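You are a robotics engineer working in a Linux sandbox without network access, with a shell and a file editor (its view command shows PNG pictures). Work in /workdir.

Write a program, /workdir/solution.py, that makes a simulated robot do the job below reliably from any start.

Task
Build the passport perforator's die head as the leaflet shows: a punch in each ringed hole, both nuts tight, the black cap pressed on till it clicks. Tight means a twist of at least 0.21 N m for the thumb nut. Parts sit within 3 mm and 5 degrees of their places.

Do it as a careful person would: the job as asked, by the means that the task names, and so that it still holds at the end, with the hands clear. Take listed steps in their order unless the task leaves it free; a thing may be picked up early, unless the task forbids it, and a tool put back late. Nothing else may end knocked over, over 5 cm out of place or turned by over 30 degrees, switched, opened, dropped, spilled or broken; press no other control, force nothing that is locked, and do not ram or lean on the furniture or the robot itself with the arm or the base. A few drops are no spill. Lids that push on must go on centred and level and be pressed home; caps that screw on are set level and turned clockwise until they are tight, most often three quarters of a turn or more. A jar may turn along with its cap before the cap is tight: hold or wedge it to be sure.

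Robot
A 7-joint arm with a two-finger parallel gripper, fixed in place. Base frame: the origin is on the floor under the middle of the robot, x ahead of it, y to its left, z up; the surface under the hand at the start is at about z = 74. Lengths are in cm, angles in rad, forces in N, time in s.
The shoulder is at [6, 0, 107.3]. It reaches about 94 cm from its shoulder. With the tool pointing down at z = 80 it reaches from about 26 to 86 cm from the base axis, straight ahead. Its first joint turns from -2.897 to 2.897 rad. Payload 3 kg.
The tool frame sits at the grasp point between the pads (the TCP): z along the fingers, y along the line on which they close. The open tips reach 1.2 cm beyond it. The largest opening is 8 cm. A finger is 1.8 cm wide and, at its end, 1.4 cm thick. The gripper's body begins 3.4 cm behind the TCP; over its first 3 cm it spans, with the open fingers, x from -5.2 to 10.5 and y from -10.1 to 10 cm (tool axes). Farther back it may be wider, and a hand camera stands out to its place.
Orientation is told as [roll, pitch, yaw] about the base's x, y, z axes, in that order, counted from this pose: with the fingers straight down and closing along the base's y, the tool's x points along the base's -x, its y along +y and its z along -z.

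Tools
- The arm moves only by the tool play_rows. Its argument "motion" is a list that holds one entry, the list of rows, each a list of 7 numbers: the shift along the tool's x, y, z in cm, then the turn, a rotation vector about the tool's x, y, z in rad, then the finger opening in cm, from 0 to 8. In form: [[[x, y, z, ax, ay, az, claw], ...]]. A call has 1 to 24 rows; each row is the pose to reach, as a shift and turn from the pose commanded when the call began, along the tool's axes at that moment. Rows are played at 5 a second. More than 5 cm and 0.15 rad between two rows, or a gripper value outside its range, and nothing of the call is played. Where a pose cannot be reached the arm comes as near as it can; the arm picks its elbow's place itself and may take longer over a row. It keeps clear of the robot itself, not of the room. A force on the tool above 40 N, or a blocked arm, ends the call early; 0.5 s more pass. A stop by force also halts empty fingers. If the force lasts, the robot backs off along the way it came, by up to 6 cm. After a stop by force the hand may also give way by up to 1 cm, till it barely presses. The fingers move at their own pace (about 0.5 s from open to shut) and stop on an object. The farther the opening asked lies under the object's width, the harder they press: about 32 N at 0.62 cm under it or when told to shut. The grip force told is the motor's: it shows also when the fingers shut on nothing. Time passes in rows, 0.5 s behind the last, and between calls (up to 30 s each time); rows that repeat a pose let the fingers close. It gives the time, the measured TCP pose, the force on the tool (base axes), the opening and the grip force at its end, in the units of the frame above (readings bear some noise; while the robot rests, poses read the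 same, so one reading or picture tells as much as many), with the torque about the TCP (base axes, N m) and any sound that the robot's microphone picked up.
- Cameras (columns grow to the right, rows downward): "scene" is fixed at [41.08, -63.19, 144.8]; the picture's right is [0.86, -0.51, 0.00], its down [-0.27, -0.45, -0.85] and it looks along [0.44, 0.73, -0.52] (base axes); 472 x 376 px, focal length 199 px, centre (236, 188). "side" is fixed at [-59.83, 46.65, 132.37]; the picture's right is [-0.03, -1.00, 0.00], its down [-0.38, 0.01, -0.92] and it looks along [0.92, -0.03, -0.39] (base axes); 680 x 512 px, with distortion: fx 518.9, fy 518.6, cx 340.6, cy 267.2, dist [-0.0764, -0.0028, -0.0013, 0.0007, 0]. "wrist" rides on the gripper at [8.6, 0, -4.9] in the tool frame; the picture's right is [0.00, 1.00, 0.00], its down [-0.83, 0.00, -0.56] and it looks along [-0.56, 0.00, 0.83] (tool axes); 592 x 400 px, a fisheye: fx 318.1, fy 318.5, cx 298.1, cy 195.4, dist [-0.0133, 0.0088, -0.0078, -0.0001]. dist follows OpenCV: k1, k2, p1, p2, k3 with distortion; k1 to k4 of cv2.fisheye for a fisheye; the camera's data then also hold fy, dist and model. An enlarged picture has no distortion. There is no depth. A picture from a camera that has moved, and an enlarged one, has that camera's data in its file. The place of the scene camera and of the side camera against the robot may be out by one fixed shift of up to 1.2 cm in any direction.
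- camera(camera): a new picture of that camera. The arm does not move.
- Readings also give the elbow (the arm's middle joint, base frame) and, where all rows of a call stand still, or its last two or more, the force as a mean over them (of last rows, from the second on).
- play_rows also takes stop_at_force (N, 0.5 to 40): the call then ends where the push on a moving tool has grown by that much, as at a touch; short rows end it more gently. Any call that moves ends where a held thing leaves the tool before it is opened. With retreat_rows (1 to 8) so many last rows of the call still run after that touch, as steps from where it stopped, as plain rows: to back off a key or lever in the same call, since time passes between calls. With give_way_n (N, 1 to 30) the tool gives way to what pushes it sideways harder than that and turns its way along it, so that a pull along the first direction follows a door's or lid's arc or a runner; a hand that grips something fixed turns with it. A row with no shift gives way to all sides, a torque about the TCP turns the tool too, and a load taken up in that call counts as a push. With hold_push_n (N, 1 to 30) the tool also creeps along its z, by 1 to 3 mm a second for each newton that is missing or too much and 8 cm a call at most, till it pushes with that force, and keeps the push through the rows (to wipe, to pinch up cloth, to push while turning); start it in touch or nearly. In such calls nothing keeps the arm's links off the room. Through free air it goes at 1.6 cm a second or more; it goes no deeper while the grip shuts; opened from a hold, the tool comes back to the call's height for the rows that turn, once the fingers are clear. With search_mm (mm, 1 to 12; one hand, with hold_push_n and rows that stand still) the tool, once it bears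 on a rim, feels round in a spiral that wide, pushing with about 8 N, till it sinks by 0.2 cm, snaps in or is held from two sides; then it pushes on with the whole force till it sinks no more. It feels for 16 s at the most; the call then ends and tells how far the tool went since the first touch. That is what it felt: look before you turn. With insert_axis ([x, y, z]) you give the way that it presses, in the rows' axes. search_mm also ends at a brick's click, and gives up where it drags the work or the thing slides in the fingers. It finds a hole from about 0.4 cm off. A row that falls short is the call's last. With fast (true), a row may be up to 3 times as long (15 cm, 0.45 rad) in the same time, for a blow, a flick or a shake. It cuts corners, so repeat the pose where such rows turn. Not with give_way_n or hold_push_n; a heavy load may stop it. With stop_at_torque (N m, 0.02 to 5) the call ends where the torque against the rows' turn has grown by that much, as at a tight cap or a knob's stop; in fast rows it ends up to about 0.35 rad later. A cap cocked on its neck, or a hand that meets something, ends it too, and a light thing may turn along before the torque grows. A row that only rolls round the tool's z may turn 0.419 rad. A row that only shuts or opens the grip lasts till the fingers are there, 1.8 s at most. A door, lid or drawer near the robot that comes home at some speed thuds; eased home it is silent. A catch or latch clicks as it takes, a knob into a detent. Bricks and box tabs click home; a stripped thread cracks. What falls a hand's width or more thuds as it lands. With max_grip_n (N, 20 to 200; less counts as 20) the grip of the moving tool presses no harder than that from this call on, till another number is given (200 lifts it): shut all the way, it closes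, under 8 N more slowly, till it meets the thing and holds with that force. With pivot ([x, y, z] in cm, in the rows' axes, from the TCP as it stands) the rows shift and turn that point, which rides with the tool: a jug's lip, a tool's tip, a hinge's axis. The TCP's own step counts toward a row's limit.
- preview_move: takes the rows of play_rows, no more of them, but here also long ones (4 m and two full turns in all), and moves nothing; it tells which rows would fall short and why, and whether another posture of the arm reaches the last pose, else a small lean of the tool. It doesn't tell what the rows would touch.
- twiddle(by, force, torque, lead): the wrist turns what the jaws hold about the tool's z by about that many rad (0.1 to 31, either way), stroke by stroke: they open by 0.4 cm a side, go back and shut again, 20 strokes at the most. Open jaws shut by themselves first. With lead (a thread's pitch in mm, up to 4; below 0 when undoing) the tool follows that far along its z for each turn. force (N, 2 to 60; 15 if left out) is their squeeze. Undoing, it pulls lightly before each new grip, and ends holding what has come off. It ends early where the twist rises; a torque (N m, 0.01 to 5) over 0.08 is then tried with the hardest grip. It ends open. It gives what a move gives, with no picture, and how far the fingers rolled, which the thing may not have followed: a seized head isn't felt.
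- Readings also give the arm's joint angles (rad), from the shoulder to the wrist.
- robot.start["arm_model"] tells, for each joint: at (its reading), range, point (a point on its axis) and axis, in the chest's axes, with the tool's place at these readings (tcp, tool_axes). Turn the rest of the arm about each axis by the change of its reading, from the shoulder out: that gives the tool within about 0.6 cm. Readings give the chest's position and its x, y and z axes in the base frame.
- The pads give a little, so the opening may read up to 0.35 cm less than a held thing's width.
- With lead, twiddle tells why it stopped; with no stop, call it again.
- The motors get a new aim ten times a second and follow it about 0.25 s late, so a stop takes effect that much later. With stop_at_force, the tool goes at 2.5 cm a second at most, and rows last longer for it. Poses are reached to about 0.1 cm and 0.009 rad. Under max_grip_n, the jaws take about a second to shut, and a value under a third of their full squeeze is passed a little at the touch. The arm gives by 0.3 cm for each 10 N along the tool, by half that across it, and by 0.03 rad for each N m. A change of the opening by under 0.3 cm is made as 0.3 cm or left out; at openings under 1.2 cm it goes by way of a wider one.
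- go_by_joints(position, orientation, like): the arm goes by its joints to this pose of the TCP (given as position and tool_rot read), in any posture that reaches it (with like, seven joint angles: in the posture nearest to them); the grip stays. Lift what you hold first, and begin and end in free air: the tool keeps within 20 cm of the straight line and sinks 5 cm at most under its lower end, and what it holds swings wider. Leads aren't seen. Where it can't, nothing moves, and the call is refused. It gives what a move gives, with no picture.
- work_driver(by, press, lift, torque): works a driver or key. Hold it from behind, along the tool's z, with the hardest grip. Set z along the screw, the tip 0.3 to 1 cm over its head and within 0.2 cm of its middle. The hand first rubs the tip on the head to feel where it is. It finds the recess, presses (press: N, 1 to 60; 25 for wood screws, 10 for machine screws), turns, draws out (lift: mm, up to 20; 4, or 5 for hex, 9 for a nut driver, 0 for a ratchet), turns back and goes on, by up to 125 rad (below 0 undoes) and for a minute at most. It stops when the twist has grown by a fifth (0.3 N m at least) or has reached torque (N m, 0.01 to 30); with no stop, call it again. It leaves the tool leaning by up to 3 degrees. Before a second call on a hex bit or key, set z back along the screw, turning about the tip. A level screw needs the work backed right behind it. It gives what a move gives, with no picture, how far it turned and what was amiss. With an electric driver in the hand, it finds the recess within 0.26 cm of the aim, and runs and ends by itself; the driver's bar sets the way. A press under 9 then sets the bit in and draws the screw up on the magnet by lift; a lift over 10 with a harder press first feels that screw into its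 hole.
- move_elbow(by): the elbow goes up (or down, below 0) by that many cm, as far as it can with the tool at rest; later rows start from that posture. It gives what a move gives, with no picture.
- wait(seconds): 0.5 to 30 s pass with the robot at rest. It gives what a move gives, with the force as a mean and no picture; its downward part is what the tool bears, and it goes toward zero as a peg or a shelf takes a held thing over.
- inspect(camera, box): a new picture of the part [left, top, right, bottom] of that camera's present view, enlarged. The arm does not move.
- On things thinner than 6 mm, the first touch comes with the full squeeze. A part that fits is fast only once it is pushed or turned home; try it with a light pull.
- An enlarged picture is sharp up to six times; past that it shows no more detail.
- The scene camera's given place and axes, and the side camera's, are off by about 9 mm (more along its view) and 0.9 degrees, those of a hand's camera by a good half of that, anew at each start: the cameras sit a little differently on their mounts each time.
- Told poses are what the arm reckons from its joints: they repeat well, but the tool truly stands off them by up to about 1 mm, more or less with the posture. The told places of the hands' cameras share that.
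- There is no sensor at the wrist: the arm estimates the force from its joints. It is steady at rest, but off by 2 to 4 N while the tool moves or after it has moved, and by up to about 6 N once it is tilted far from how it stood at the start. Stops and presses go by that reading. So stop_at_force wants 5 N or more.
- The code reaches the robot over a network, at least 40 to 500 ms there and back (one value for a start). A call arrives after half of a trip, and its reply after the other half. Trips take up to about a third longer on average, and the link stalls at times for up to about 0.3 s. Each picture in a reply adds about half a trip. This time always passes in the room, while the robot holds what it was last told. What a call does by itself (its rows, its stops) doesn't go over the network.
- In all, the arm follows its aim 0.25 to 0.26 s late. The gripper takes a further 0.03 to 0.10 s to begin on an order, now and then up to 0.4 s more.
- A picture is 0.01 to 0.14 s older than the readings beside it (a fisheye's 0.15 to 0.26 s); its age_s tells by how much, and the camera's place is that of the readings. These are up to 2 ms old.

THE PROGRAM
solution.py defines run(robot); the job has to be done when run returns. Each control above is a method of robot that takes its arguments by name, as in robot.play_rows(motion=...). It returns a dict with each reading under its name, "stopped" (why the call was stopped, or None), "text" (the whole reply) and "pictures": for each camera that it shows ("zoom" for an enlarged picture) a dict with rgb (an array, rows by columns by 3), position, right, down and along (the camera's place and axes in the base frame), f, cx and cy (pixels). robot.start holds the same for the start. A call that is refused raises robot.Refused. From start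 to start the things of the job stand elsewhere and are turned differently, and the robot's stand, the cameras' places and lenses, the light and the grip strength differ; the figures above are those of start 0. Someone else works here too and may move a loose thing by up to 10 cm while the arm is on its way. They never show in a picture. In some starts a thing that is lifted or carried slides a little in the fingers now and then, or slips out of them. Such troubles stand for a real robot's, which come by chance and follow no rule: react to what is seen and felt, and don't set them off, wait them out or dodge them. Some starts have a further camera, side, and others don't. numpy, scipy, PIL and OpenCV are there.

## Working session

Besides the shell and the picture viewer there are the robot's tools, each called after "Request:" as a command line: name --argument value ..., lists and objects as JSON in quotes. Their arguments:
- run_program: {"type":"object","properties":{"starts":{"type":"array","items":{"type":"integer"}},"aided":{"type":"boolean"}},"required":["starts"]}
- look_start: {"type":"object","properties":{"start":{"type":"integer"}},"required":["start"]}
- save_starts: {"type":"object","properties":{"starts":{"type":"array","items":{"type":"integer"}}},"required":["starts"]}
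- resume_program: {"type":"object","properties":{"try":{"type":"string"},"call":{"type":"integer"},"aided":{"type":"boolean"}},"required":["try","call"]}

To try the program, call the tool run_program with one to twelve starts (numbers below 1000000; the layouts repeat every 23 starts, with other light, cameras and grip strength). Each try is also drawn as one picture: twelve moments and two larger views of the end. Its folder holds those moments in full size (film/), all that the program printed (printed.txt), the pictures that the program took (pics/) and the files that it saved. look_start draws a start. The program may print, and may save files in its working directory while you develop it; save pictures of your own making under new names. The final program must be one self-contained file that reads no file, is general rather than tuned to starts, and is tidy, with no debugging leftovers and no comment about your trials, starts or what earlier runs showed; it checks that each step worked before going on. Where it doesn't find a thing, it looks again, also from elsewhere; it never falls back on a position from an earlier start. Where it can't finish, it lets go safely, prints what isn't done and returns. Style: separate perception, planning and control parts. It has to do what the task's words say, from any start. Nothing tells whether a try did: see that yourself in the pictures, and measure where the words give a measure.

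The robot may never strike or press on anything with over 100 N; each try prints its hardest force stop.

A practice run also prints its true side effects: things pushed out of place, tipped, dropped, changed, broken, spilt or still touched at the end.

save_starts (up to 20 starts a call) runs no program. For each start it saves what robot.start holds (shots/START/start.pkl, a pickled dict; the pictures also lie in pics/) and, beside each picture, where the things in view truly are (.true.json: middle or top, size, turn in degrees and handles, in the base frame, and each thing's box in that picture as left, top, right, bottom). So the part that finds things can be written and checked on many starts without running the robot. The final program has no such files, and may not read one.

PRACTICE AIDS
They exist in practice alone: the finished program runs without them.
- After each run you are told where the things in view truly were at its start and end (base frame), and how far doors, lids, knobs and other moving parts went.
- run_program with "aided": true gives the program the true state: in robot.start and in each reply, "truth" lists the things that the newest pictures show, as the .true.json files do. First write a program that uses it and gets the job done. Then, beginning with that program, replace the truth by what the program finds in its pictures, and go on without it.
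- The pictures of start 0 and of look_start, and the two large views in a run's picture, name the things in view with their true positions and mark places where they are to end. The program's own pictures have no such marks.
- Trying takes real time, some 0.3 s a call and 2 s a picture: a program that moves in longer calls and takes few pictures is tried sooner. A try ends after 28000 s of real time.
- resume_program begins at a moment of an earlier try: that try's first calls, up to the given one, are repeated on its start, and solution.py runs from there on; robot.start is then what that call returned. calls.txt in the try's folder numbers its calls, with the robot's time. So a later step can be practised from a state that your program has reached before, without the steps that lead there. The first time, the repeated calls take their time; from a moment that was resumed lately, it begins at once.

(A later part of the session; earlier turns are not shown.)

```bash
cd /workdir && cat src/45_scene.py src/50_kinematics.py
```

```text
def find_leaflet(spots, views):
    """The leaflet, from the spots of its print, which lie in one leaning plane; or None."""
    spots = spots[(spots[:, 2] > TABLE + 2) & (spots[:, 2] < TABLE + 27) & (np.hypot(*spots[:, :2].T) < 135)]
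    setback = (spots[:, 2] - TABLE) * np.tan(LEAFLET_LEAN)
    on_face, facing = np.zeros(len(spots), bool), 0.0
    for yaw in np.arange(0, 2 * np.pi, 0.01):
        depths = spots @ turn(yaw * UP)[:, 1] - setback
        close = abs(depths[:, None] - depths[::3]) < 0.5
        if close.size and close.sum(0).max() > on_face.sum():
            on_face, facing = close[:, close.sum(0).argmax()], yaw
    if on_face.sum() < 15:
        return None
    axes = turn(facing * UP)
    along, depths, _ = (spots[on_face] @ axes).T
    origin = axes @ (np.mean(np.percentile(along, (2, 98))), np.median(depths - setback[on_face]), TABLE)
    rough = Pose(origin, axes @ turn((-LEAFLET_LEAN, 0, 0)))
    return Thing(LEAFLET, Matcher(LEAFLET, views, axes=axes).fit(rough, (2.0, 0.3, 0, 0, 0, 0.015))[0])


RESTING_TILTS = {SPRING: [np.pi / 2], PUNCH: [np.pi / 2 - 0.12], NUT: [np.pi / 2, np.pi], CAP: [np.pi / 2, np.pi]}
LEAST_RATING = 0.27


def resting(shape, tilt, yaw):
    """The pose of a shape tipped over by the tilt, with its middle over the origin and its lowest point level with it."""
    axes = turn(yaw * UP) @ turn((0, tilt, 0))
    x, y, _ = axes[:, 2] * shape.height / 2
    return Pose((-x, -y, -(shape.cloud @ axes[2]).min()), axes)


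def postures(shape, fallen):
    """The ways a shape may stand about or have fallen, each with the edges that then show from above."""
    if not shape.round:
        heights = (0, 0.8, 1.4) if shape in PLATES else (0,)
        return [(Pose.level(0, 0, z, yaw), shape.top) for yaw in np.arange(0, np.pi, np.pi / 45) for z in heights]
    if not fallen:
        return [(Pose(), shape.top)]
    poses = [resting(shape, tilt, yaw) for tilt in RESTING_TILTS[shape] for yaw in np.arange(24 if tilt < 2 else 1) * np.pi / 12]
    return [(pose, [shape.outline(pose.inverse()(100 * UP))]) for pose in poses]


def usual_doubt(shape, pose):
    """How a thing of this shape may be off a rough pose in which it rests."""
    if shape in PLATES:
        return np.array([0.4, 0.4, 0.5, 0.12, 0.12, 0.05])
    if shape.round:
        return np.array([0.15, 0.15, 0, 0, 0, 0.1 * (abs(pose.R[2, 2]) < 0.98)])
    return np.array([0.3, 0.3, 0, 0, 0, 0.03])


def overlap(thing, other):
    """Whether two things would have to share their space."""
    points = other.pose.inverse()(thing.cloud())
    inside = np.any([solid.distance(points) < 0.15 for solid in other.shape.solids], axis=0)
    return inside.mean() > 0.2 or np.linalg.norm(thing.middle - other.middle) < 0.9


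class TableTop:
    """Where the table top is: what has its colour, and what that encloses."""

    def __init__(self, overview):
        like = (np.ptp(np.log((overview.colour + 8) / np.add(TABLE_COLOUR, 8)), axis=-1) < 0.16) & (overview.colour[..., 0] > 150)
        like = cv2.morphologyEx(like.astype(np.uint8), cv2.MORPH_OPEN, np.ones((21, 21), np.uint8))
        _, areas, sizes, _ = cv2.connectedComponentsWithStats(like)
        rows, columns = np.nonzero(areas == 1 + sizes[1:, cv2.CC_STAT_AREA].argmax())
        self.outline = ConvexHull(overview.origin + np.c_[columns, rows] * overview.CELL).equations

    def holds(self, points):
        return (points[:, :2] @ self.outline[:, :2].T + self.outline[:, 2]).max() < 0


class Scene:
    """The things on the table as last seen; the stack is the shoe and the parts seated on it."""

    SEARCH_ORDER = (SHOE, BLOCK, HOLDER, BACKING_PLATE, DIE_PLATE, SPRING, CAP, REST, NUT, PUNCH)

    def __init__(self):
        self.things, self.seated, self.table = [], [], None

    def all(self, shape):
        return [thing for thing in self.things if thing.shape is shape]

    def loose(self, shape):
        return [thing for thing in self.all(shape) if thing not in self.seated]

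    def others(self, *things):
        return [thing for thing in self.things if thing not in things]

    def missing(self):
        return [shape for shape in self.SEARCH_ORDER if len(self.all(shape)) < shape.count]

    def forget(self, thing):
        self.things = self.others(thing)

    def survey(self, views, low, high):
        """Calibrates the camera on views of the whole table and finds the things in them."""
        mount = views[0].mount
        spots = calibrate(mount, views)
        mount.balance = mount.balance * TABLE_COLOUR / Overview(views[::3], low, high).table_colour()
        self.search(views, Overview(views, low, high), (SHOE, BLOCK, SPRING, CAP))
        if self.things:
            adjust(mount, views, self.things, np.array([0.3, 0.3, 0.3, 0.005, 0.005, 0.005]))
        self.things += filter(None, [find_leaflet(spots, views)])
        overview = Overview(views, low, high, self.all(LEAFLET))
        self.table = TableTop(overview)
        self.search(views, overview, self.missing())

    def search(self, views, overview, shapes, fallen=False):
        """Adds the missing things of these shapes, as far as the views bear them out."""
        for shape in shapes:
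            count = shape.count - len(self.all(shape))
            matcher = Matcher(shape, views, self.things)
            roughs = [pose for way in {False, fallen and shape.round}
                      for pose in overview.candidates(shape, postures(shape, way), count + 4, self.things)]
            fits = [matcher.fit(pose, usual_doubt(shape, pose)) for pose in roughs]
            for pose, rating in sorted(fits, key=lambda fit: -fit[1]):
                thing = Thing(shape, pose)
                if rating > LEAST_RATING and shape in self.missing() and not any(overlap(thing, other) for other in self.things):
                    self.things = self.things + [thing]

    def revise(self, views, centre, radius):
        """Checks the things round a place against new views, and looks there for those that are missing."""
        for thing in self.near(centre, radius):
            if self.in_sight(thing, views) and not self.track(thing, views, usual_doubt(thing.shape, thing.pose) / 2):
                self.forget(thing)
        overview = Overview(views, centre[:2] - radius - 14, centre[:2] + radius + 14, self.all(LEAFLET))
        self.search(views, overview, self.missing(), fallen=True)

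    def near(self, centre, radius):
        """The things round a place that stand by themselves."""
        return [thing for thing in self.things if thing not in self.seated and thing.shape is not LEAFLET
                and np.linalg.norm((thing.middle - centre)[:2]) < radius + thing.shape.radius / 2]

    def in_sight(self, thing, views):
        return any(s.share > 0.55 for s in Matcher(thing.shape, views, self.others(thing)).sightings(thing.pose))

    def still_there(self, thing, views):
        """Whether the views show a thing near its place, which is left as it is."""
        return Matcher(thing.shape, views, self.others(thing)).fit(thing.pose, usual_doubt(thing.shape, thing.pose) / 2)[1] > 0.15

    def track(self, thing, views, doubt, **frame):
        """Sets a thing to where the views show it; False if they don't show it near its place."""
        pose, rating = Matcher(thing.shape, views, self.others(thing), **frame).fit(thing.pose, doubt)
        if rating > LEAST_RATING:
            thing.pose = pose
        return rating > LEAST_RATING

    def track_stack(self, base, views):
        """Tracks one part of the stack and moves the rest along."""
        before = base.pose
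        if not self.track(base, views, (0.2, 0.2, 0.1, 0.003, 0.003, 0.015)):
            return False
        for thing in self.all(SHOE) + self.seated:
            if thing is not base:
                thing.pose = base.pose @ before.inverse() @ thing.pose
        return True
# =====================================================================================
# Planning
# =====================================================================================


class Kinematics:
    """What the arm can reach, and paths that keep its last joint in range."""

    ELBOW_BEND = 0.62
    JOINT_MARGIN = 0.12

    def __init__(self, start):
        model = start["arm_model"]
        chest = Pose(start["chest position"], np.array(start["chest axes"]).T)
        self.zero = np.array(model["at"])
        self.points = chest(model["point"])
        self.axes = unit(np.array(model["axis"]) @ chest.R.T)
        tool_axes = Rotation.from_matrix(np.array(model["tool_axes"]).T).as_matrix()
        self.tool = chest @ Pose(model["tcp"], tool_axes)
        self.low, self.high = np.array(model["range"]).T + [[self.JOINT_MARGIN], [-self.JOINT_MARGIN]]
        self.low[3] = self.ELBOW_BEND
        self.mid_spin = (self.low[6] + self.high[6]) / 2

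    def forward(self, joints):
        """The tool's pose, and each joint's place and axis."""
        R, shift = np.eye(3), np.zeros(3)
        points, axes = [], []
        for point, axis, angle in zip(self.points, self.axes, joints - self.zero):
            points.append(R @ point + shift)
            axes.append(R @ axis)
            R = R @ turn(axis * angle)
            shift = points[-1] - R @ point
        return Pose(shift, R) @ self.tool, np.array(points), np.array(axes)

    def solve(self, pose):
        """Joint angles that reach the pose with the elbow up, or None."""
        radius, bearing, _, spin = self.polar(pose)[:4]
        joints = np.clip([bearing, radius / 50 - 0.8, 0, 3.6 - radius / 32, 0, 1.1, spin], self.low, self.high)
        ease = np.array([1, 1, 0.1, 1, 1, 1, 1])
        for _ in range(40):
            tool, points, axes = self.forward(joints)
            error = np.r_[(pose.p - tool.p) / 30, cv2.Rodrigues(pose.R @ tool.R.T)[0].ravel()]
            if np.linalg.norm(error) < 1e-3:
                return joints if abs(joints[2]) < 0.9 else None
            jacobian = np.vstack([np.cross(axes, tool.p - points).T / 30, axes.T])
            free = ease.copy()
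            for _ in range(2):
                weighted = jacobian * free
                step = weighted.T @ np.linalg.solve(weighted @ jacobian.T + 1e-3 * np.eye(6), error)
                free[((joints <= self.low) & (step < 0)) | ((joints >= self.high) & (step > 0))] = 0
            if np.abs(step).max() < 2e-4:
                break
            joints = np.clip(joints + step * min(1, 0.4 / np.abs(step).max()), self.low, self.high)
        return None

    def bearing(self, point):
        return np.arctan2(point[1] - self.points[0, 1], point[0] - self.points[0, 0])

    def spin(self, pose):
        """About the last joint's angle."""
        return wrap(self.bearing(pose.p) - hand_yaw(pose.R), self.mid_spin)

    def polar(self, pose):
        """Radius, bearing, height, spin, pitch and roll."""
        radius = np.linalg.norm(pose.p[:2] - self.points[0, :2])
        return np.array([radius, self.bearing(pose.p), pose.p[2], self.spin(pose), *hand_angles(pose.R)[1:]])

    def from_polar(self, radius, bearing, height, spin, pitch=0.0, roll=0.0):
        x, y = self.points[0, :2] + radius * np.array([np.cos(bearing), np.sin(bearing)])
        return Pose((x, y, height), hand_axes(bearing - spin, pitch, roll))

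    def sweep(self, start, end):
        """Poses from start (left out) to end, swinging round the shoulder."""
        a, b = self.polar(start), self.polar(end)
        length = np.linalg.norm((b - a)[:3] * [1, max(a[0], b[0]), 1])
        angle = abs((b - a)[1] - (b - a)[3]) + np.linalg.norm((b - a)[4:])
        count = int(max(length / 4.0, angle / 0.135)) + 1
        return [self.from_polar(*(a + (b - a) * k / count)) for k in range(1, count + 1)]


def straight(start, end, step=2.5):
    """Poses from start (left out) to end on a line, at most a step apart."""
    count = int(max(start.distance(end) / step, start.angle(end) / 0.135)) + 1
    return [start.toward(end, k / count) for k in range(1, count + 1)]
```

```bash
cd /workdir && cat src/55_plan.py src/60_arm.py
```

```text
@dataclass
class Seat:
    """Where a part goes on its base, how far over that it begins to engage and from how high it may drop home."""
    shape: Shape
    base: Shape
    place: tuple
    entry: float
    drop: float

    def pose(self, base):
        return base.pose @ Pose(self.place)


ASSEMBLY = [[Seat(DIE_PLATE, SHOE, (0, 0, 1.8), 7.2, 0.9)],
            [Seat(SPRING, SHOE, (x, 0, 2.4), 6.6, 2.4) for x in POSTS],
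            [Seat(HOLDER, SHOE, (0, 0, 4.9), 4.1, 0.6)],
            [Seat(PUNCH, HOLDER, (x, y, -1.8), 2.8, 1.5) for x, y in RINGED_HOLES],
            [Seat(BACKING_PLATE, SHOE, (0, 0, 6.9), 2.1, 0.15)],
            [Seat(NUT, SHOE, (x, 0, 8.25), 0.75, 0.0) for x in POSTS],
            [Seat(CAP, BACKING_PLATE, (0, 0, 0.7), 1.0, 0.0)]]
ROUND_GRIPS = {SPRING: (1.9, 2.0), PUNCH: (3.3, 1.3), NUT: (1.05, 2.8), CAP: (1.05, 2.8), BACKING_PLATE: (1.15, 1.6)}
REVERSIBLE = (SPRING, DIE_PLATE)
FINGER_ROOM = 1.0


@dataclass
class Grasp:
    """A hand pose at a part, and the part's width there."""
    tool: Pose
    width: float


@dataclass
class Load:
    """A part in the hand; the grip is its pose in the tool's frame."""
    thing: Thing
    grip: Pose
    width: float


@dataclass
class Placing:
    """A pose for the load, and how far over it the fingers have to let go."""
    goal: Pose
    drop: float


def cheapest(options, further_cost):
    """Of (cost, option) pairs, the best with the further cost added, and its whole cost."""
    best, least = None, np.inf
    for cost, option in sorted(options, key=lambda pair: pair[0]):
        if cost > least - 0.15:
            break
        cost += further_cost(option)
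        if cost < least:
            best, least = option, cost
    return best, least


def spun(pose, shape):
    """The poses that look the same as this one."""
    return [pose @ Pose.level(0, 0, 0, yaw) for yaw in np.linspace(0, 2 * np.pi, 36 if shape.round else 2, endpoint=False)]


def round_grasps(thing):
    """Grasps across a round part or shank, with their costs."""
    height, width = ROUND_GRIPS[thing.shape]
    first = np.arctan2(thing.pose.R[2, 1], thing.pose.R[2, 0])
    pitches = [0, *np.outer([0.15, 0.3, 0.45, 0.6, 0.75, 0.9, 1.2, 1.57, 2.0, 2.35], [-1, 1]).ravel()]
    rolls = (0, -0.15, 0.15) if thing.shape in (SPRING, NUT, CAP) else (0,)
    for yaw, pitch, roll in itertools.product(first + np.arange(24) * np.pi / 12, pitches, rolls):
        axes = hand_axes(yaw, pitch, roll)
        for depth, aside in itertools.product((0.4, 0.6, 0.85, 1.1), (0, 0.5) if 0.2 < abs(pitch) < 0.8 else (0,)):
            on_pad = np.array([-aside * np.sign(axes[2, 0]), 0, depth])
            cost = 2.5 * abs(pitch) + 12 * abs(roll) + depth + 2 * aside
            yield cost, Grasp(thing.pose @ Pose(height * UP - axes @ on_pad, axes), width)


def flat_grasps(thing):
    """Grasps across a plate's width, with their costs; the hand may be more upright than the plate."""
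    thickness = thing.shape.solids[0].high[2]
    slant = np.arcsin(thing.pose.R[2, 1])
    rolls = np.linspace(0, -slant, int(abs(slant) / 0.045) + 1)
    for end, pitch, roll in itertools.product((0, np.pi), np.arange(-0.75, 0.76, 0.15), rolls):
        axes = turn((roll, 0, 0)) @ hand_axes(end, pitch)
        tips = 1.2 * np.cos(pitch) + 0.9 * abs(np.sin(pitch)) - PLATE_WIDTH / 2 * abs(np.sin(roll))
        for along, bite in itertools.product(np.arange(-6.5, 6.6, 0.5), {thickness - 0.13, 0.47, 0.36, 0.27}):
            cost = 2.5 * abs(pitch) + 4 * abs(roll) + 0.12 * along ** 2 + 0.6 / bite
            yield cost, Grasp(thing.pose @ Pose((along, 0, thickness - bite + tips), axes), PLATE_WIDTH)


def box_gaps(boxes, points):
    """The distance of each point (a column) from the nearest box."""
    squares = [(np.maximum(np.maximum(box.low[:, None] - points, points - box.high[:, None]), 0) ** 2).sum(0) for box in boxes]
    return np.sqrt(np.min(squares, axis=0))


class Planner:
    """Finds hand poses and paths that the arm reaches and that keep clear of the given things."""

    HOVER = 6.0
    LEAST_DOWN = 0.55
    BODY = [box.grown(0.25) for box in HAND_BOXES]
    SHUT_FINGER = finger_boxes(0)[1::2]
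    CORNERS = np.vstack([box.corners() for box in BODY])

    def __init__(self, kinematics, things, start):
        self.kinematics, self.start = kinematics, start
        self.leaflets = [thing for thing in things if thing.shape is LEAFLET]
        clouds = [thing.cloud() for thing in things] + [leaflet.pose(LEAFLET.bounds.grown(0.4).surface(1.2)) for leaflet in self.leaflets]
        self.points = np.ascontiguousarray(np.vstack(clouds).T)

    def clearance(self, tool, gap, enough):
        """The least room between the hand and any thing, as far as it is less than enough."""
        x, y, z = local = tool.R.T @ (self.points - tool.p[:, None])
        np.abs(y, out=y)
        by_body = (z < enough - 3.1) & (y < enough + 10.7) & (x > -5.8 - enough) & (x < enough + 11.7)
        by_fingers = (z < enough + 1.2) & (y < enough + gap / 2 + 2.8) & (abs(x) < enough + 1.1)
        return min(box_gaps(self.BODY, local[:, by_body]).min(initial=enough),
                   box_gaps(self.SHUT_FINGER, local[:, by_fingers] - [[0], [gap / 2], [0]]).min(initial=enough))

    def load_clearance(self, tool, load, enough):
        local = (tool @ load.grip).inverse()(self.points.T)
        near = local[abs(local).max(1) < load.thing.shape.radius + load.thing.shape.height + enough]
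        return min(solid.distance(near).min(initial=enough) for solid in load.thing.shape.solids)

    def height(self, tool, gap, load=None):
        """How far the hand, with its load if given, is over the table."""
        x, y, z = abs(tool.R[2])
        lowest = min((self.CORNERS @ tool.R[2]).min(), -0.9 * x - (gap / 2 + 1.45) * y - 1.2 * z)
        if load:
            lowest = min(lowest, (load.grip(load.thing.shape.cloud) @ tool.R[2]).min())
        return tool.p[2] + lowest - TABLE

    def strain(self, tool):
        """A cost for the arm's posture; infinite where it doesn't reach or comes near the leaflet."""
        joints = self.kinematics.solve(tool)
        if joints is None:
            return np.inf
        forearm = np.linspace(*self.kinematics.forward(joints)[1][[3, 5]], 6)
        if any(LEAFLET.solids[0].distance(leaflet.pose.inverse()(forearm)).min() < 8 for leaflet in self.leaflets):
            return np.inf
        return 0.8 * ramp(joints[3], 0.95, self.kinematics.ELBOW_BEND) + 0.5 * ramp(abs(joints[[2, 4]]).max(), 0.5, 2.0)

    def travel(self, tool):
        return 0.06 * abs(self.kinematics.spin(tool) - self.kinematics.spin(self.start))

    def descent_cost(self, tool, gap, rise):
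        """A cost for coming straight down to a pose; infinite where that can't be done."""
        height = self.height(tool, gap)
        if height < 0.04 or (room := self.clearance(tool, gap, 0.8)) < 0.06:
            return np.inf
        room = min(room, *(self.clearance(tool.raised(lift), gap, 0.8) for lift in (1.2, rise / 2, rise)))
        if room < 0.06 or (strain := self.strain(tool)) == np.inf:
            return np.inf
        return 0.25 / room - 0.25 / 0.8 + 2 * ramp(height, 0.11, 0.04) + strain + self.strain(tool.raised(rise)) / 2

    def grasp(self, thing, use_cost):
        """The best grasp, or None, and its cost; use_cost rates a load for what follows."""
        options = [*(round_grasps(thing) if thing.shape in ROUND_GRIPS else ()), *(flat_grasps(thing) if thing.shape in PLATES else ())]
        options = [(cost + self.travel(grasp.tool), grasp) for cost, grasp in options if grasp.tool.R[2, 2] < -self.LEAST_DOWN]
        uses = {}

        def further_cost(grasp):
            grip = grasp.tool.inverse() @ thing.pose
            gap = grasp.width + FINGER_ROOM
            cost = self.descent_cost(grasp.tool, gap, self.HOVER)
            if cost == np.inf or box_gaps(finger_boxes(gap)[:2] + self.BODY[:4], grip(thing.shape.cloud).T).min() < 0.12:
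                return np.inf
            kind = tuple(np.round([*grip.p, *grip.R[:, 2], 0 if thing.shape.round else grip.R[0, 0]], 2))
            if kind not in uses:
                uses[kind] = use_cost(Load(thing, grip, grasp.width))
            return cost + uses[kind]

        return cheapest(options, further_cost)

    def placing(self, load, goals, entry, most_drop):
        """The best way to bring the load straight down to one of the goals, or None, and its cost."""
        back = load.grip.inverse()
        travels = [(self.travel(goal @ back), goal) for goal in goals if (goal @ back).R[2, 2] < -self.LEAST_DOWN]
        options = [(0.5 * drop + travel, Placing(goal, drop)) for travel, goal in travels for drop in np.arange(0, most_drop + 0.01, 0.15)]
        return cheapest(options, lambda placing: self.descent_cost((placing.goal @ back).raised(placing.drop),
                                                                   load.width + FINGER_ROOM, entry - placing.drop + 2.5))

    def route(self, end, gap, load=None):
        """Poses from the start to the end, over or round everything; or None."""
        first, last = self.kinematics.polar(self.start), self.kinematics.polar(end)
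        lowest = max(pose.p[2] + 5.0 - self.height(pose, gap, load) for pose in (self.start, end))
        level, widest = max(first[2], last[2], lowest), max(first[0], last[0])

        def room(pose):
            return min(self.clearance(pose, gap, 2.2), self.load_clearance(pose, load, 2.2) if load else 2.2)

        def passable(pose):
            needed = min(2.2, *(0.8 * end_room + 0.25 * pose.distance(near) for near, end_room in ends))
            return room(pose) >= needed and self.height(pose, gap, load) > 0.5

        ends = [(pose, min(room(pose), 1.0) - 0.1) for pose in (self.start, end)]
        detours = sorted(itertools.product((0, 2, 5, 9, 15, 24), (0, 6, 13, 21, 30)), key=sum)
        for rise, pull in detours:
            vias = [self.kinematics.from_polar(max(min(radius, widest - pull), 38), bearing, level + rise, *angles)
                    for radius, bearing, _, *angles in (first, last)]
            stops = [self.start, *vias, end]
            path = [pose for a, b in zip(stops, stops[1:]) for pose in self.kinematics.sweep(a, b) + [b]
                    if a.distance(b) + a.angle(b) > 0.01] or [end]
            if all(map(passable, path)) and all(self.strain(pose) < np.inf for pose in vias + path[1::3]):
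                return path
        return None

    def viewpoints(self, centre, distance, gap):
        """Hand poses from which the camera sees a place from several sides."""
        poses = []
        for spin, lean in ((-3.0, 0.15), (-1.5, 0.4), (0.0, 0.45), (1.4, 0.35)):
            axes = hand_axes(self.kinematics.bearing(centre) - spin, CAMERA_SLANT - lean)
            pose = Pose(centre - axes @ (CAMERA_PLACE + distance * CAMERA_AHEAD), axes)
            inward = unit((self.kinematics.points[0] - centre) * [1, 1, 0])
            nearby = (pose.shifted(inward * pull + UP * rise) for pull, rise in ((0, 0), (-8, 0), (7, 3), (14, 6), (21, 9)))
            poses += itertools.islice((p for p in nearby if self.strain(p) < 0.8 and self.clearance(p, gap, 2.0) > 1.9), 1)
        return poses if self.kinematics.spin(self.start) < -0.8 else poses[::-1]

    def free_spots(self, shape, table, near):
        """Level poses on the table with room round them for a part and the fingers, the handiest first."""
        outline = shape.bounds.grown(2.5).surface(1.5)
        outline = outline[outline[:, 2] == outline[:, 2].min()]
        taken = cKDTree(self.points[:2].T)
        bearings = self.kinematics.bearing(near) + np.arange(-1.2, 1.21, 0.06)
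        yaws = (0,) if shape.round else np.arange(4) * np.pi / 4
        spots = [Pose.level(*self.kinematics.from_polar(radius, bearing, 0, 0).p[:2], TABLE, bearing + yaw)
                 for radius in range(42, 75, 4) for bearing in bearings for yaw in yaws]
        spots.sort(key=lambda spot: np.linalg.norm(spot.p - near))
        return (spot for spot in spots if table.holds(spot(outline)) and taken.query(spot(outline)[:, :2])[0].min() > 1.2)
# =====================================================================================
# Control
# =====================================================================================


class Mishap(Exception):
    """A step didn't work; it may be tried again."""


class Arm:
    """Moves the hand through poses given in the base frame."""

    ROWS_PER_CALL = 24

    def __init__(self, robot):
        self.robot, self.claw, self.sounds = robot, 8.0, []
        self.read(robot.start)
        self.aim = self.pose

    def read(self, reply):
        self.pose = Pose(reply["position"], Rotation.from_euler("xyz", reply["tool_rot"]).as_matrix() @ FINGERS_DOWN)
        self.gap, self.joints, self.stopped = reply["finger_gap"], reply["joint angles"], reply.get("stopped")
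        self.sounds += [line for line in reply.get("text", "").splitlines() if line.startswith("heard")]

    def play(self, path, claws=None, **options):
        """Goes through the poses; False if the arm stopped on the way."""
        claws = claws or [self.claw] * len(path)
        self.claw = claws[-1]
        for first in range(0, len(path), self.ROWS_PER_CALL):
            poses = path[first:first + self.ROWS_PER_CALL]
            steps = [self.aim.inverse() @ pose for pose in poses]
            rows = [np.r_[step.p, turn_vector(step.R), claw].tolist() for step, claw in zip(steps, claws[first:])]
            self.read(self.robot.play_rows(motion=[rows], **options))
            if self.stopped:
                self.aim = self.pose
                return False
            self.aim = poses[-1]
        self.aim = self.aim.toward(self.pose, 0.5)
        return True

    def move(self, pose):
        """Goes straight to a pose in free air and comes to rest there."""
        if not self.play(straight(self.aim, pose) + [pose]):
            raise Mishap(f"the arm was stopped ({self.stopped})")

    def feel(self, pose, step=0.4, force=7.0):
        """Goes straight toward a pose till it is there or touches something; tells how far short it is."""
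        self.play(straight(self.aim, pose, step), stop_at_force=force)
        return self.pose.distance(pose)

    def line_up(self, pose):
        """Comes down the last bit to a pose, as exactly as the joints allow."""
        self.move(pose.raised(0.5))
        for height in (0.25, 0.1, 0.0):
            if height < 0.25 and np.linalg.norm((self.pose.p - pose.p)[:2]) < 0.04 and self.pose.angle(pose) < 0.007:
                break
            self.move(pose.raised(height))

    def wiggle(self):
        """Circles ever wider under a light push, to slip off a rim."""
        start = self.aim
        shares = np.linspace(0, 1, 21)[1:]
        path = [start.nudged(np.array([0.18 * s * np.cos(16 * s), 0.18 * s * np.sin(16 * s), -0.15, 0, 0, 0.01 * np.sin(25 * s)]))
                for s in shares]
        self.play(path + [start.raised(-0.15)], stop_at_force=25)

    def set_fingers(self, claw):
        self.play([self.aim], [claw])

    def twiddle(self, **options):
        self.read(self.robot.twiddle(**options))
        self.aim, self.claw = self.pose, self.gap


class Eye:
    """Takes views with the wrist camera."""

    def __init__(self, robot, arm):
        self.robot, self.arm = robot, arm
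        self.mount = Mount(arm.pose, robot.camera(camera="wrist")["pictures"]["wrist"])

    def view(self):
        return View(self.robot.camera(camera="wrist")["pictures"]["wrist"], self.arm.pose, self.arm.gap, self.mount)

    def close_up(self, centre, radius):
        """An enlarged view of a place."""
        lens = self.mount.lens
        local = (self.arm.pose @ self.mount.pose).inverse()(centre)
        half = np.clip(radius / np.linalg.norm(local) * lens.focal[0], 50, 190)
        middle = np.clip(lens.pixels(local), half, lens.size - half)
        box = [int(side) for side in (*(middle - half), *(middle + half))]
        picture = self.robot.inspect(camera="wrist", box=box)["pictures"]["zoom"]
        return View(picture, self.arm.pose, self.arm.gap, self.mount)
```

```bash
cd /workdir && cat src/70_job.py; cat dev/wrap.py dev/build.sh
```

```text
class Handler:
    """Looks round, travels, picks parts up and sets them down."""

    SURVEY_HEIGHT = TABLE + 30.5
    SURVEY_RINGS = ((42, 0.0, 0.25), (58, -1.5, 0.35), (68, -3.0, 0.45))
    SURVEY_STEP = 0.37

    def __init__(self, robot):
        self.arm = Arm(robot)
        self.eye = Eye(robot, self.arm)
        self.kinematics = Kinematics(robot.start)
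        self.scene = Scene()
        self.load = None

    def planner(self, *but):
        held = [self.load.thing] if self.load else []
        return Planner(self.kinematics, self.scene.others(*but, *held), self.arm.aim)

    def go(self, pose, claw=None):
        """Travels to a pose, clear of all things."""
        claw = self.arm.claw if claw is None else claw
        path = self.planner().route(pose, max(claw, self.arm.gap), self.load)
        if path is None:
            raise Mishap("there is no free way")
        if not self.arm.play(path + [pose], [claw] * (len(path) + 1)):
            raise Mishap(f"the arm was stopped on its way ({self.arm.stopped})")

    def ring_views(self, ring, bearings):
        """Views from high up along an arc round the shoulder, from the nearer end on."""
        radius, spin, pitch = ring
        here = self.kinematics.bearing(self.arm.aim.p)
        bearings = sorted((b for b in bearings if abs(b) < 2.5), reverse=here > np.mean(bearings))
        views = []
        for bearing in bearings:
            pose = self.kinematics.from_polar(radius, bearing, self.SURVEY_HEIGHT, spin, pitch)
            if self.arm.play(self.kinematics.sweep(self.arm.aim, pose) + [pose]):
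                views.append(self.eye.view())
        return views

    def survey(self):
        """Finds the leaflet with a first sweep, then all things on the table before it."""
        self.arm.move(Pose((*self.arm.aim.p[:2], self.SURVEY_HEIGHT), self.arm.aim.R))
        here = self.kinematics.bearing(self.arm.aim.p)
        swept = here + self.SURVEY_STEP * np.arange(-2, 3)
        views = self.ring_views(self.SURVEY_RINGS[0], swept)
        leaflet = find_leaflet(calibrate(self.eye.mount, views), views)
        middle = self.kinematics.bearing(leaflet.pose.p) if leaflet else here
        bearings = middle + self.SURVEY_STEP * np.arange(-2.5, 3)
        further = [b for b in bearings if abs(swept - b).min() > 0.6 * self.SURVEY_STEP]
        views += self.ring_views(self.SURVEY_RINGS[0], further) if further else []
        for ring in self.SURVEY_RINGS[1:]:
            views += self.ring_views(ring, bearings)
        corners = np.array([self.kinematics.from_polar(r, middle + b, 0, 0).p[:2] for r in (24, 100) for b in np.linspace(-1.2, 1.2, 9)])
        self.scene.survey(views, corners.min(0), corners.max(0))

    def look_round(self, centre, radius=16.0):
        """Looks at a place from several sides and brings the scene up to date there."""
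        centre = np.array([*centre[:2], TABLE + 1])
        views = []
        for pose in self.planner().viewpoints(centre, 1.7 * radius, 8.0):
            self.go(pose, None if self.load else 8.0)
            views.append(self.eye.view())
        if views:
            self.scene.revise(views, centre, radius)

    def all_in_place(self, target):
        """Whether a view from here still shows the target, and the things round it, in their places."""
        views = [self.eye.view()]
        neighbours = [thing for thing in self.scene.near(target.middle, 14) if thing is not target and self.scene.in_sight(thing, views)]
        return (self.scene.track(target, views, usual_doubt(target.shape, target.pose) / 2)
                and all(self.scene.still_there(thing, views) for thing in neighbours))

    def pick(self, thing, use_cost):
        """Takes a thing up; False if there is no way to grasp it."""
        seen_from = None
        for _ in range(4):
            grasp, _ = self.planner(thing).grasp(thing, use_cost)
            if grasp is None:
                return False
            hover = grasp.tool.raised(Planner.HOVER)
            if seen_from and seen_from.distance(hover) < 2.5 and seen_from.angle(hover) < 0.6:
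                break
            self.go(hover, grasp.width + FINGER_ROOM)
            if not self.all_in_place(thing):
                raise Mishap(f"things have moved round the {thing.shape.name}", thing.middle)
            seen_from = hover
        self.go(hover, grasp.width + FINGER_ROOM) if seen_from.distance(hover) > 2.5 else self.arm.move(hover)
        self.arm.feel(grasp.tool.raised(1.5), 1.0)
        if self.arm.feel(grasp.tool.raised(-0.08 * (grasp.width == PLATE_WIDTH)), 0.25) > 0.3:
            raise Mishap(f"the fingers didn't get down round the {thing.shape.name}", thing.middle)
        self.arm.set_fingers(0.0)
        if not -0.4 < self.arm.gap - grasp.width < 0.3:
            raise Mishap(f"the fingers didn't shut on the {thing.shape.name}", thing.middle)
        self.load = Load(thing, self.arm.pose.inverse() @ thing.pose, grasp.width)
        self.arm.move(hover)
        return True

    def track_load(self, views):
        """Finds from views how the load sits in the fingers."""
        thing, tool = self.load.thing, self.arm.pose
        thing.pose = tool @ self.load.grip
        frame = dict(axes=tool.R, pivot=tool(0.4 * UP) - thing.pose.p)
        for doubt in ((0.12, 0.1, 0.12, 0.02, 0.04, 0.01), (0.4, 0.1, 0.4, 0.05, 0.2, 0.03)):
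            if self.scene.track(thing, views, doubt, **frame):
                self.load.grip = tool.inverse() @ thing.pose
                return True
        return False

    def release(self, rise):
        """Lets go of the load where it is and draws the hand up."""
        load, self.load = self.load, None
        load.thing.pose = self.arm.pose @ load.grip
        self.arm.set_fingers(load.width + FINGER_ROOM)
        self.arm.move(self.arm.aim.raised(rise))

    def set_aside(self):
        """Puts the load on a free spot of the table, upright if it can be, else on its side."""
        load, planner = self.load, self.planner()
        shape = load.thing.shape
        for tilt in [0] * (shape is not PUNCH) + RESTING_TILTS.get(shape, []):
            for spot in itertools.islice(planner.free_spots(shape, self.scene.table, self.arm.pose.p), 12):
                goals = [spot @ Pose.level(0, 0, 0, yaw) @ pose for yaw in np.arange(12 if tilt else 1) * np.pi / 6
                         for pose in spun(resting(shape, tilt, 0), shape)]
                placing, _ = planner.placing(load, goals, 4.0, 2.0)
                if placing:
                    tool = (placing.goal @ load.grip.inverse()).raised(placing.drop)
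                    self.go(tool.raised(Planner.HOVER))
                    self.arm.feel(tool.raised(-0.1), 0.3)
                    self.release(Planner.HOVER)
                    load.thing.pose = placing.goal
                    return
        raise Mishap(f"there is no free spot for the {shape.name}")

    def recover(self, place):
        """Gets the hand clear after a mishap; looks round where something may have changed."""
        if self.load and abs(self.arm.gap - self.load.width) > 0.6:
            place = self.arm.pose.p
            self.scene.forget(self.load.thing)
            self.load = None
        if not self.load:
            self.arm.set_fingers(min(8.0, max(self.arm.claw, self.arm.gap + FINGER_ROOM)))
        low = self.planner().height(self.arm.pose, self.arm.gap, self.load)
        self.arm.move(self.arm.aim.raised(np.clip(POST_TOP + 1.5 - low, 0.5, 10)))
        if place is not None:
            self.look_round(place)


class Job:
    """Builds the die head step by step."""

    PITCH = 0.125
    NUT_SEAT = 7.5
    TRIES = 6

    def __init__(self, robot):
        self.hand = Handler(robot)
        self.arm, self.eye, self.scene = self.hand.arm, self.hand.eye, self.hand.scene
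        self.refused = robot.Refused

    def steps(self):
        """The leaflet's steps in their order: what is done, and how."""
        seats = [(f"seat a {seat.shape.name}", partial(self.fill, seat)) for group in ASSEMBLY for seat in group]
        nuts = [(f"{verb} thumb nut {k + 1}", partial(action, k))
                for verb, action in (("run down", self.run_down), ("tighten", self.tighten)) for k in range(len(POSTS))]
        return [("find the parts", self.find_parts), *seats[:-1], *nuts, seats[-1], ("press the cap home", self.press_cap)]

    def run(self):
        steps = self.steps()
        try:
            while steps:
                self.persist(steps[0][1])
                steps.pop(0)
        except (Mishap, self.refused) as trouble:
            print(f"Stopped, as {trouble.args[0]}. Not done: {', '.join(name for name, _ in steps)}.")
        else:
            print("The die head is built.")
        self.stand_clear()

    def persist(self, step):
        """Tries a step till it works, with a recovery after each mishap."""
        trouble = None
        for _ in range(self.TRIES):
            try:
                if trouble:
                    self.hand.recover(trouble.args[1] if len(trouble.args) > 1 else None)
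                return step()
            except Mishap as mishap:
                trouble = mishap
        raise trouble

    def stand_clear(self):
        try:
            if self.hand.load:
                self.hand.recover(None)
            if self.hand.load:
                self.hand.set_aside()
            self.arm.move(self.arm.aim.raised(np.clip(TABLE + 22 - self.arm.aim.p[2], 0, 12)))
        except (Mishap, self.refused) as trouble:
            print(f"The hand isn't clear, as {trouble.args[0]}.")

    def find_parts(self):
        self.hand.survey()
        if not self.scene.all(SHOE):
            raise Mishap("the die shoe isn't in sight")

    def base(self, shape):
        return (self.scene.all(SHOE) if shape is SHOE else [thing for thing in self.scene.seated if thing.shape is shape])[0]

    def placing(self, seat, load, planner, every=1):
        goals = spun(seat.pose(self.base(seat.base)), seat.shape)
        return planner.placing(load, goals[::every], seat.entry, seat.drop)

    def fetch(self, seat):
        """Takes up a part for the seat, with a grasp that suits the seat if there is one."""
        parts = self.scene.loose(seat.shape)
        if not parts:
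            raise Mishap(f"no loose {seat.shape.name} is in sight")
        for part in sorted(parts, key=lambda part: -self.hand.kinematics.polar(part.pose)[0]):
            planner = self.hand.planner(part)
            if self.hand.pick(part, lambda load: min(4.0, self.placing(seat, load, planner, 3 if seat.shape.round else 1)[1])):
                return
        raise Mishap(f"the {seat.shape.name} can't be grasped")

    def fill(self, seat):
        """Puts a part on the seat."""
        for _ in range(4):
            if not self.hand.load:
                self.fetch(seat)
            placing = self.sight(seat)
            if placing:
                part = self.hand.load.thing
                self.insert(seat, placing)
                return self.confirm(seat, part)
            self.hand.set_aside()
        raise Mishap(f"no grasp of the {seat.shape.name} suits its seat")

    def sight(self, seat):
        """Brings the load over the seat and measures both; gives the placing, or None if the grasp doesn't suit."""
        load, base = self.hand.load, self.base(seat.base)
        for _ in range(3):
            placing, _ = self.placing(seat, load, self.hand.planner())
            if placing is None:
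                return None
            hover = (placing.goal @ load.grip.inverse()).raised(seat.entry + 1.6)
            self.hand.go(self.lookout(hover))
            on_base = base.pose.inverse() @ placing.goal
            views = [self.eye.view()]
            if seat.shape.round:
                views.append(self.eye.close_up(placing.goal.p + (seat.entry + 1.6) * UP, 3.2))
            if not self.hand.track_load(views):
                raise Mishap(f"the {seat.shape.name} doesn't show in the fingers")
            if not self.scene.track_stack(base, views):
                raise Mishap(f"the {base.shape.name} isn't in its place", base.middle)
            placing, _ = self.hand.planner().placing(load, [base.pose @ on_base], seat.entry, seat.drop)
            if placing and (placing.goal @ load.grip.inverse()).angle(hover) < 0.15:
                return placing
        return None

    def lookout(self, hover):
        """A pose near the hover from which the load doesn't hide the stack."""
        if self.hand.load.thing.shape.round:
            return hover
        planner, across = self.hand.planner(), (hover @ self.hand.load.grip).R[:, 1]
        return min((hover.shifted(side * 7.5 * across) for side in (-1, 1)),
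                   key=lambda pose: planner.strain(pose) - planner.clearance(pose, 6.0, 3.0))

    def insert(self, seat, placing):
        """Lowers the load into the seat and lets go."""
        tool = placing.goal @ self.hand.load.grip.inverse()
        self.arm.move(tool.raised(seat.entry + 1.6))
        self.arm.line_up(tool.raised(seat.entry + 0.3))
        for _ in range(4):
            self.arm.feel(Pose((*self.arm.aim.p[:2], tool.p[2] + placing.drop - 0.05), self.arm.aim.R), 0.22)
            if self.arm.pose.p[2] - tool.p[2] - placing.drop < 0.3:
                return self.hand.release(max(4.0, seat.entry - placing.drop))
            self.arm.wiggle()
        raise Mishap(f"the {seat.shape.name} doesn't go home")

    def confirm(self, seat, part):
        """Checks by a view that the part has come to rest in its seat."""
        base = self.base(seat.base)
        part.pose = Pose(seat.pose(base).p, min(spun(seat.pose(base), part.shape), key=part.pose.angle).R)
        self.scene.seated.append(part)
        views = [self.eye.view()]
        self.scene.track_stack(base if part.shape.round else part, views)
        shown = self.scene.track(part, views, (0.04, 0.04, 0.3, 0.01, 0.01, 0.005))
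        if not shown or part.pose.distance(seat.pose(base)) > 0.35:
            self.scene.seated.remove(part)
            raise Mishap(f"the {part.shape.name} isn't in its seat", base.middle)

    def nut(self, number):
        return [thing for thing in self.scene.seated if thing.shape is NUT][number]

    def over_nut(self, nut, spin, rise=0.0):
        return Pose(nut.pose.p + (1.55 + rise) * UP, hand_axes(self.hand.kinematics.bearing(nut.pose.p) - spin))

    def gauge(self, nut):
        """Looks at a nut from above it; tells how far it has yet to go down."""
        self.hand.go(self.over_nut(nut, self.hand.kinematics.spin(self.arm.aim), 4.0), 3.8)
        views = [self.eye.view(), self.eye.close_up(nut.middle, 3.0)]
        plate = self.base(BACKING_PLATE)
        if not self.scene.track_stack(plate, views) or not self.scene.track(nut, views, (0.02, 0.02, 0.25, 0, 0, 0)):
            raise Mishap("the thumb nut doesn't show on its post", nut.middle)
        return plate.pose.inverse()(nut.pose.p)[2] - 0.6

    def strokes(self, nut, angle):
        """Turns a nut clockwise by the angle, stroke by stroke, following it down."""
        kinematics = self.hand.kinematics
        offset = self.arm.joints[6] - kinematics.spin(self.arm.pose)
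        low, high = kinematics.low[6] - offset + 0.25, kinematics.high[6] - offset - 0.25
        count = int(angle / (high - low)) + 1
        stroke = angle / count
        low = np.clip(kinematics.spin(self.arm.aim), low, high - stroke)
        self.hand.go(self.over_nut(nut, low, 3.0), 3.8)
        if self.arm.feel(self.over_nut(nut, low)) > 0.3:
            raise Mishap("the fingers didn't get down round the thumb nut")
        spins = np.linspace(low, low + stroke, int(stroke / 0.4) + 2)
        for number in range(count):
            if number:
                self.arm.play([self.over_nut(nut, spin) for spin in spins[::-1]], [3.8] * len(spins))
            sink = (spins - low) * self.PITCH / (2 * np.pi)
            if not self.arm.play([self.over_nut(nut, spin, -depth) for spin, depth in zip(spins, sink)], [0.0] * len(spins)):
                raise Mishap(f"turning the thumb nut was stopped ({self.arm.stopped})")
            nut.pose = nut.pose.raised(-sink[-1])
        self.arm.set_fingers(3.8)

    def run_down(self, number):
        """Screws a nut down to just over the plate, so that neither nut tips the plate."""
        nut = self.nut(number)
        for _ in range(3):
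            height = self.gauge(nut)
            if height < 0.22:
                return
            self.strokes(nut, (height - 0.08) / self.PITCH * 2 * np.pi)
        raise Mishap("the thumb nut doesn't run down")

    def tighten(self, number):
        """Turns a nut till the twist has risen, then once more with the full grip."""
        nut = self.nut(number)
        self.gauge(nut)
        if self.arm.feel(self.over_nut(nut, self.hand.kinematics.spin(self.arm.aim))) > 0.3:
            raise Mishap("the fingers didn't get down round the thumb nut")
        for _ in range(2):
            self.arm.twiddle(by=12.0, lead=10 * self.PITCH, torque=0.3)
            if self.arm.stopped:
                break
        self.gauge(nut)
        self.strokes(nut, 2.0)
        if self.gauge(nut) > 0.15:
            raise Mishap("the thumb nut isn't down on the plate")

    def press_cap(self):
        """Presses on the cap with the shut fingers, ever harder till it clicks."""
        cap = self.base(CAP)
        spin = self.hand.kinematics.spin(self.arm.aim)
        top = Pose(cap.pose.p + (CAP.height + 1.2) * UP, hand_axes(self.hand.kinematics.bearing(cap.pose.p) - spin))
        self.hand.go(top.raised(2.5), 0.0)
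        self.arm.sounds.clear()
        for force in (20, 28, 36):
            self.arm.move(top.raised(0.5))
            self.arm.feel(top.raised(-1.6), 0.1, force)
            if self.arm.sounds:
                break
        self.arm.move(top.raised(4.0))
        if not self.arm.sounds:
            raise Mishap("the cap doesn't click")


def run(robot):
    Job(robot).run()

# ---------------- dev wrapper (not part of the final program) ----------------
import sys as _sys, time as _time, traceback as _tb, pickle as _pk
_sys.path.insert(0,'/workdir/dev')
import rec as _rec
np.set_printoptions(precision=2,suppress=True,linewidth=250)
cv2.setNumThreads(1)
_T=open('trace.txt','w'); _S={'r':None,'t':0,'depth':0,'fits':open('fits.pkl','wb')}
def _f(x):
    if isinstance(x,Pose): return '%s/%s'%(x.p,np.array(hand_angles(x.R)) if x.R[2,2]<-.3 else turn_vector(x.R))
    if isinstance(x,Thing): return '%s@%s'%(x.shape.name,x.pose.p)
    if isinstance(x,Seat): return '%s%s'%(x.shape.name,np.array(x.place))
    if isinstance(x,Placing): return 'drop %.2f %s'%(x.drop,_f(x.goal))
    if isinstance(x,float): return '%.2f'%x
    if isinstance(x,list) and x and isinstance(x[0],View): return '%dv'%len(x)
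    if callable(x): return '.'
    return str(x)[:60]
def _log(*a): print('%4d %6.1f'%(_S['r'].n,_S['r'].time),' '*_S['depth'],*a,file=_T,flush=True)
def _wrap(cls,name,pre=True,post=None):
    f=getattr(cls,name)
    def g(self,*a,**k):
        if pre: _log('>',name,*map(_f,a))
        _S['depth']+=1
        try: r=f(self,*a,**k)
        except Mishap as e:
            if not getattr(e,'seen',0): e.seen=1; _log('MISHAP',*e.args); print('%d M:'%_S['r'].n,e.args[0][:70])
            raise
        finally: _S['depth']-=1
        if post: post(self,r,*a,**k)
        return r
    setattr(cls,name,g)
def _truth(shape,pose):
    mid=pose(UP*(4.5 if shape is SHOE else shape.height/2)); N={'punch':'die punch','spring':'urethane spring','cap':'strike cap','plate rest':'die plate rest'}
    c=[mid-x['centre'] for x in (_S['r'].truth or []) if x['name']==N.get(shape.name,shape.name)]
    return min(c,key=np.linalg.norm) if c else ''
_fit=Matcher.fit
def _fit2(self,pose,doubt):
    p,r=_fit(self,pose,doubt); caller=_sys._getframe(1).f_code.co_name
    if caller in('track','still_there'):
        _log('fit' if caller=='track' else 'chk',self.shape.name,'%.2f'%r,'d',p.p-pose.p,turn_vector(p.R@pose.R.T),'err',_truth(self.shape,p))
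        _pk.dump(dict(n=_S['r'].n,caller=caller,shape=self.shape.name,views=[v.n for v in self.views],prior=(pose.p,pose.R),pose=(p.p,p.R),doubt=doubt,axes=self.axes,rating=r,others=[(t.shape.name,t.pose.p,t.pose.R) for t in self.others],mount=(self.views[0].mount.pose.p,self.views[0].mount.pose.R,self.views[0].mount.balance)),_S['fits']); _S['fits'].flush()
    return p,r
Matcher.fit=_fit2
_vi=View.__init__
def _vi2(self,*a): _vi(self,*a); self.n=_S['r'].n
View.__init__=_vi2
def _scene(self,r,*a,**k): _log('scene',len(self.things),'missing',[s.name for s in self.missing()],*[_f(t)+('T%.1f'%t.pose.tilt if t.pose.tilt>.05 else '') for t in self.things if t not in self.seated])
for _n in('fill','run_down','tighten','press_cap','confirm','insert','strokes'): _wrap(Job,_n)
_wrap(Job,'sight',post=lambda s,r,*a:_log('=',_f(r),'grip',_f(s.hand.load.grip)))
_wrap(Job,'gauge',pre=False,post=lambda s,r,*a:_log('gauge %.2f'%r))
_wrap(Job,'fetch',pre=False)
for _n in('pick','set_aside','recover','look_round','release'): _wrap(Handler,_n)
_wrap(Handler,'go',pre=False,post=lambda s,r,*a:_log('went',_f(s.arm.pose),'e',s.arm.pose.p-a[0].p,'q',np.array(s.arm.joints)[[2,3,4,6]]))
_wrap(Scene,'survey',pre=False,post=_scene); _wrap(Scene,'revise',pre=False,post=_scene)
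_wrap(Arm,'feel',pre=False,post=lambda s,r,*a:_log('feel e',s.pose.p-a[0].p,(s.stopped or '')[:50]))
_wrap(Arm,'line_up',pre=False,post=lambda s,r,*a:_log('lined',s.pose.p-a[0].p,turn_vector(s.pose.R@a[0].R.T)*10))
_wrap(Arm,'wiggle'); _wrap(Arm,'set_fingers',pre=False,post=lambda s,r,*a:_log('fingers',a[0],s.gap))
_wrap(Arm,'twiddle',pre=False,post=lambda s,r,*a,**k:_log('twiddle',s.stopped))
_run=run
def run(robot):
    _S['r']=r=_rec.Rec(robot); t=_time.time(); c=_time.process_time()
    try: _run(r)
    except Exception: print(_tb.format_exc()[-900:])
    print('calls %d sim %.0f real %.0f cpu %.0f'%(r.n,r.time,_time.time()-t,_time.process_time()-c))
#!/bin/bash
# build.sh [dev]  -> solution.py
cd /workdir
python - "$@" <<'PY'
import glob,sys
parts=[open(f).read().strip('\n') for f in sorted(glob.glob('src/[0-9]*.py'))]
text=parts[0]+'\n'+'\n\n\n'.join(parts[1:])+'\n'
if 'dev' in sys.argv: text+=open('dev/wrap.py').read()
compile(text,'solution.py','exec'); open('solution.py','w').write(text); print(len(text.splitlines()),'lines')
PY
```

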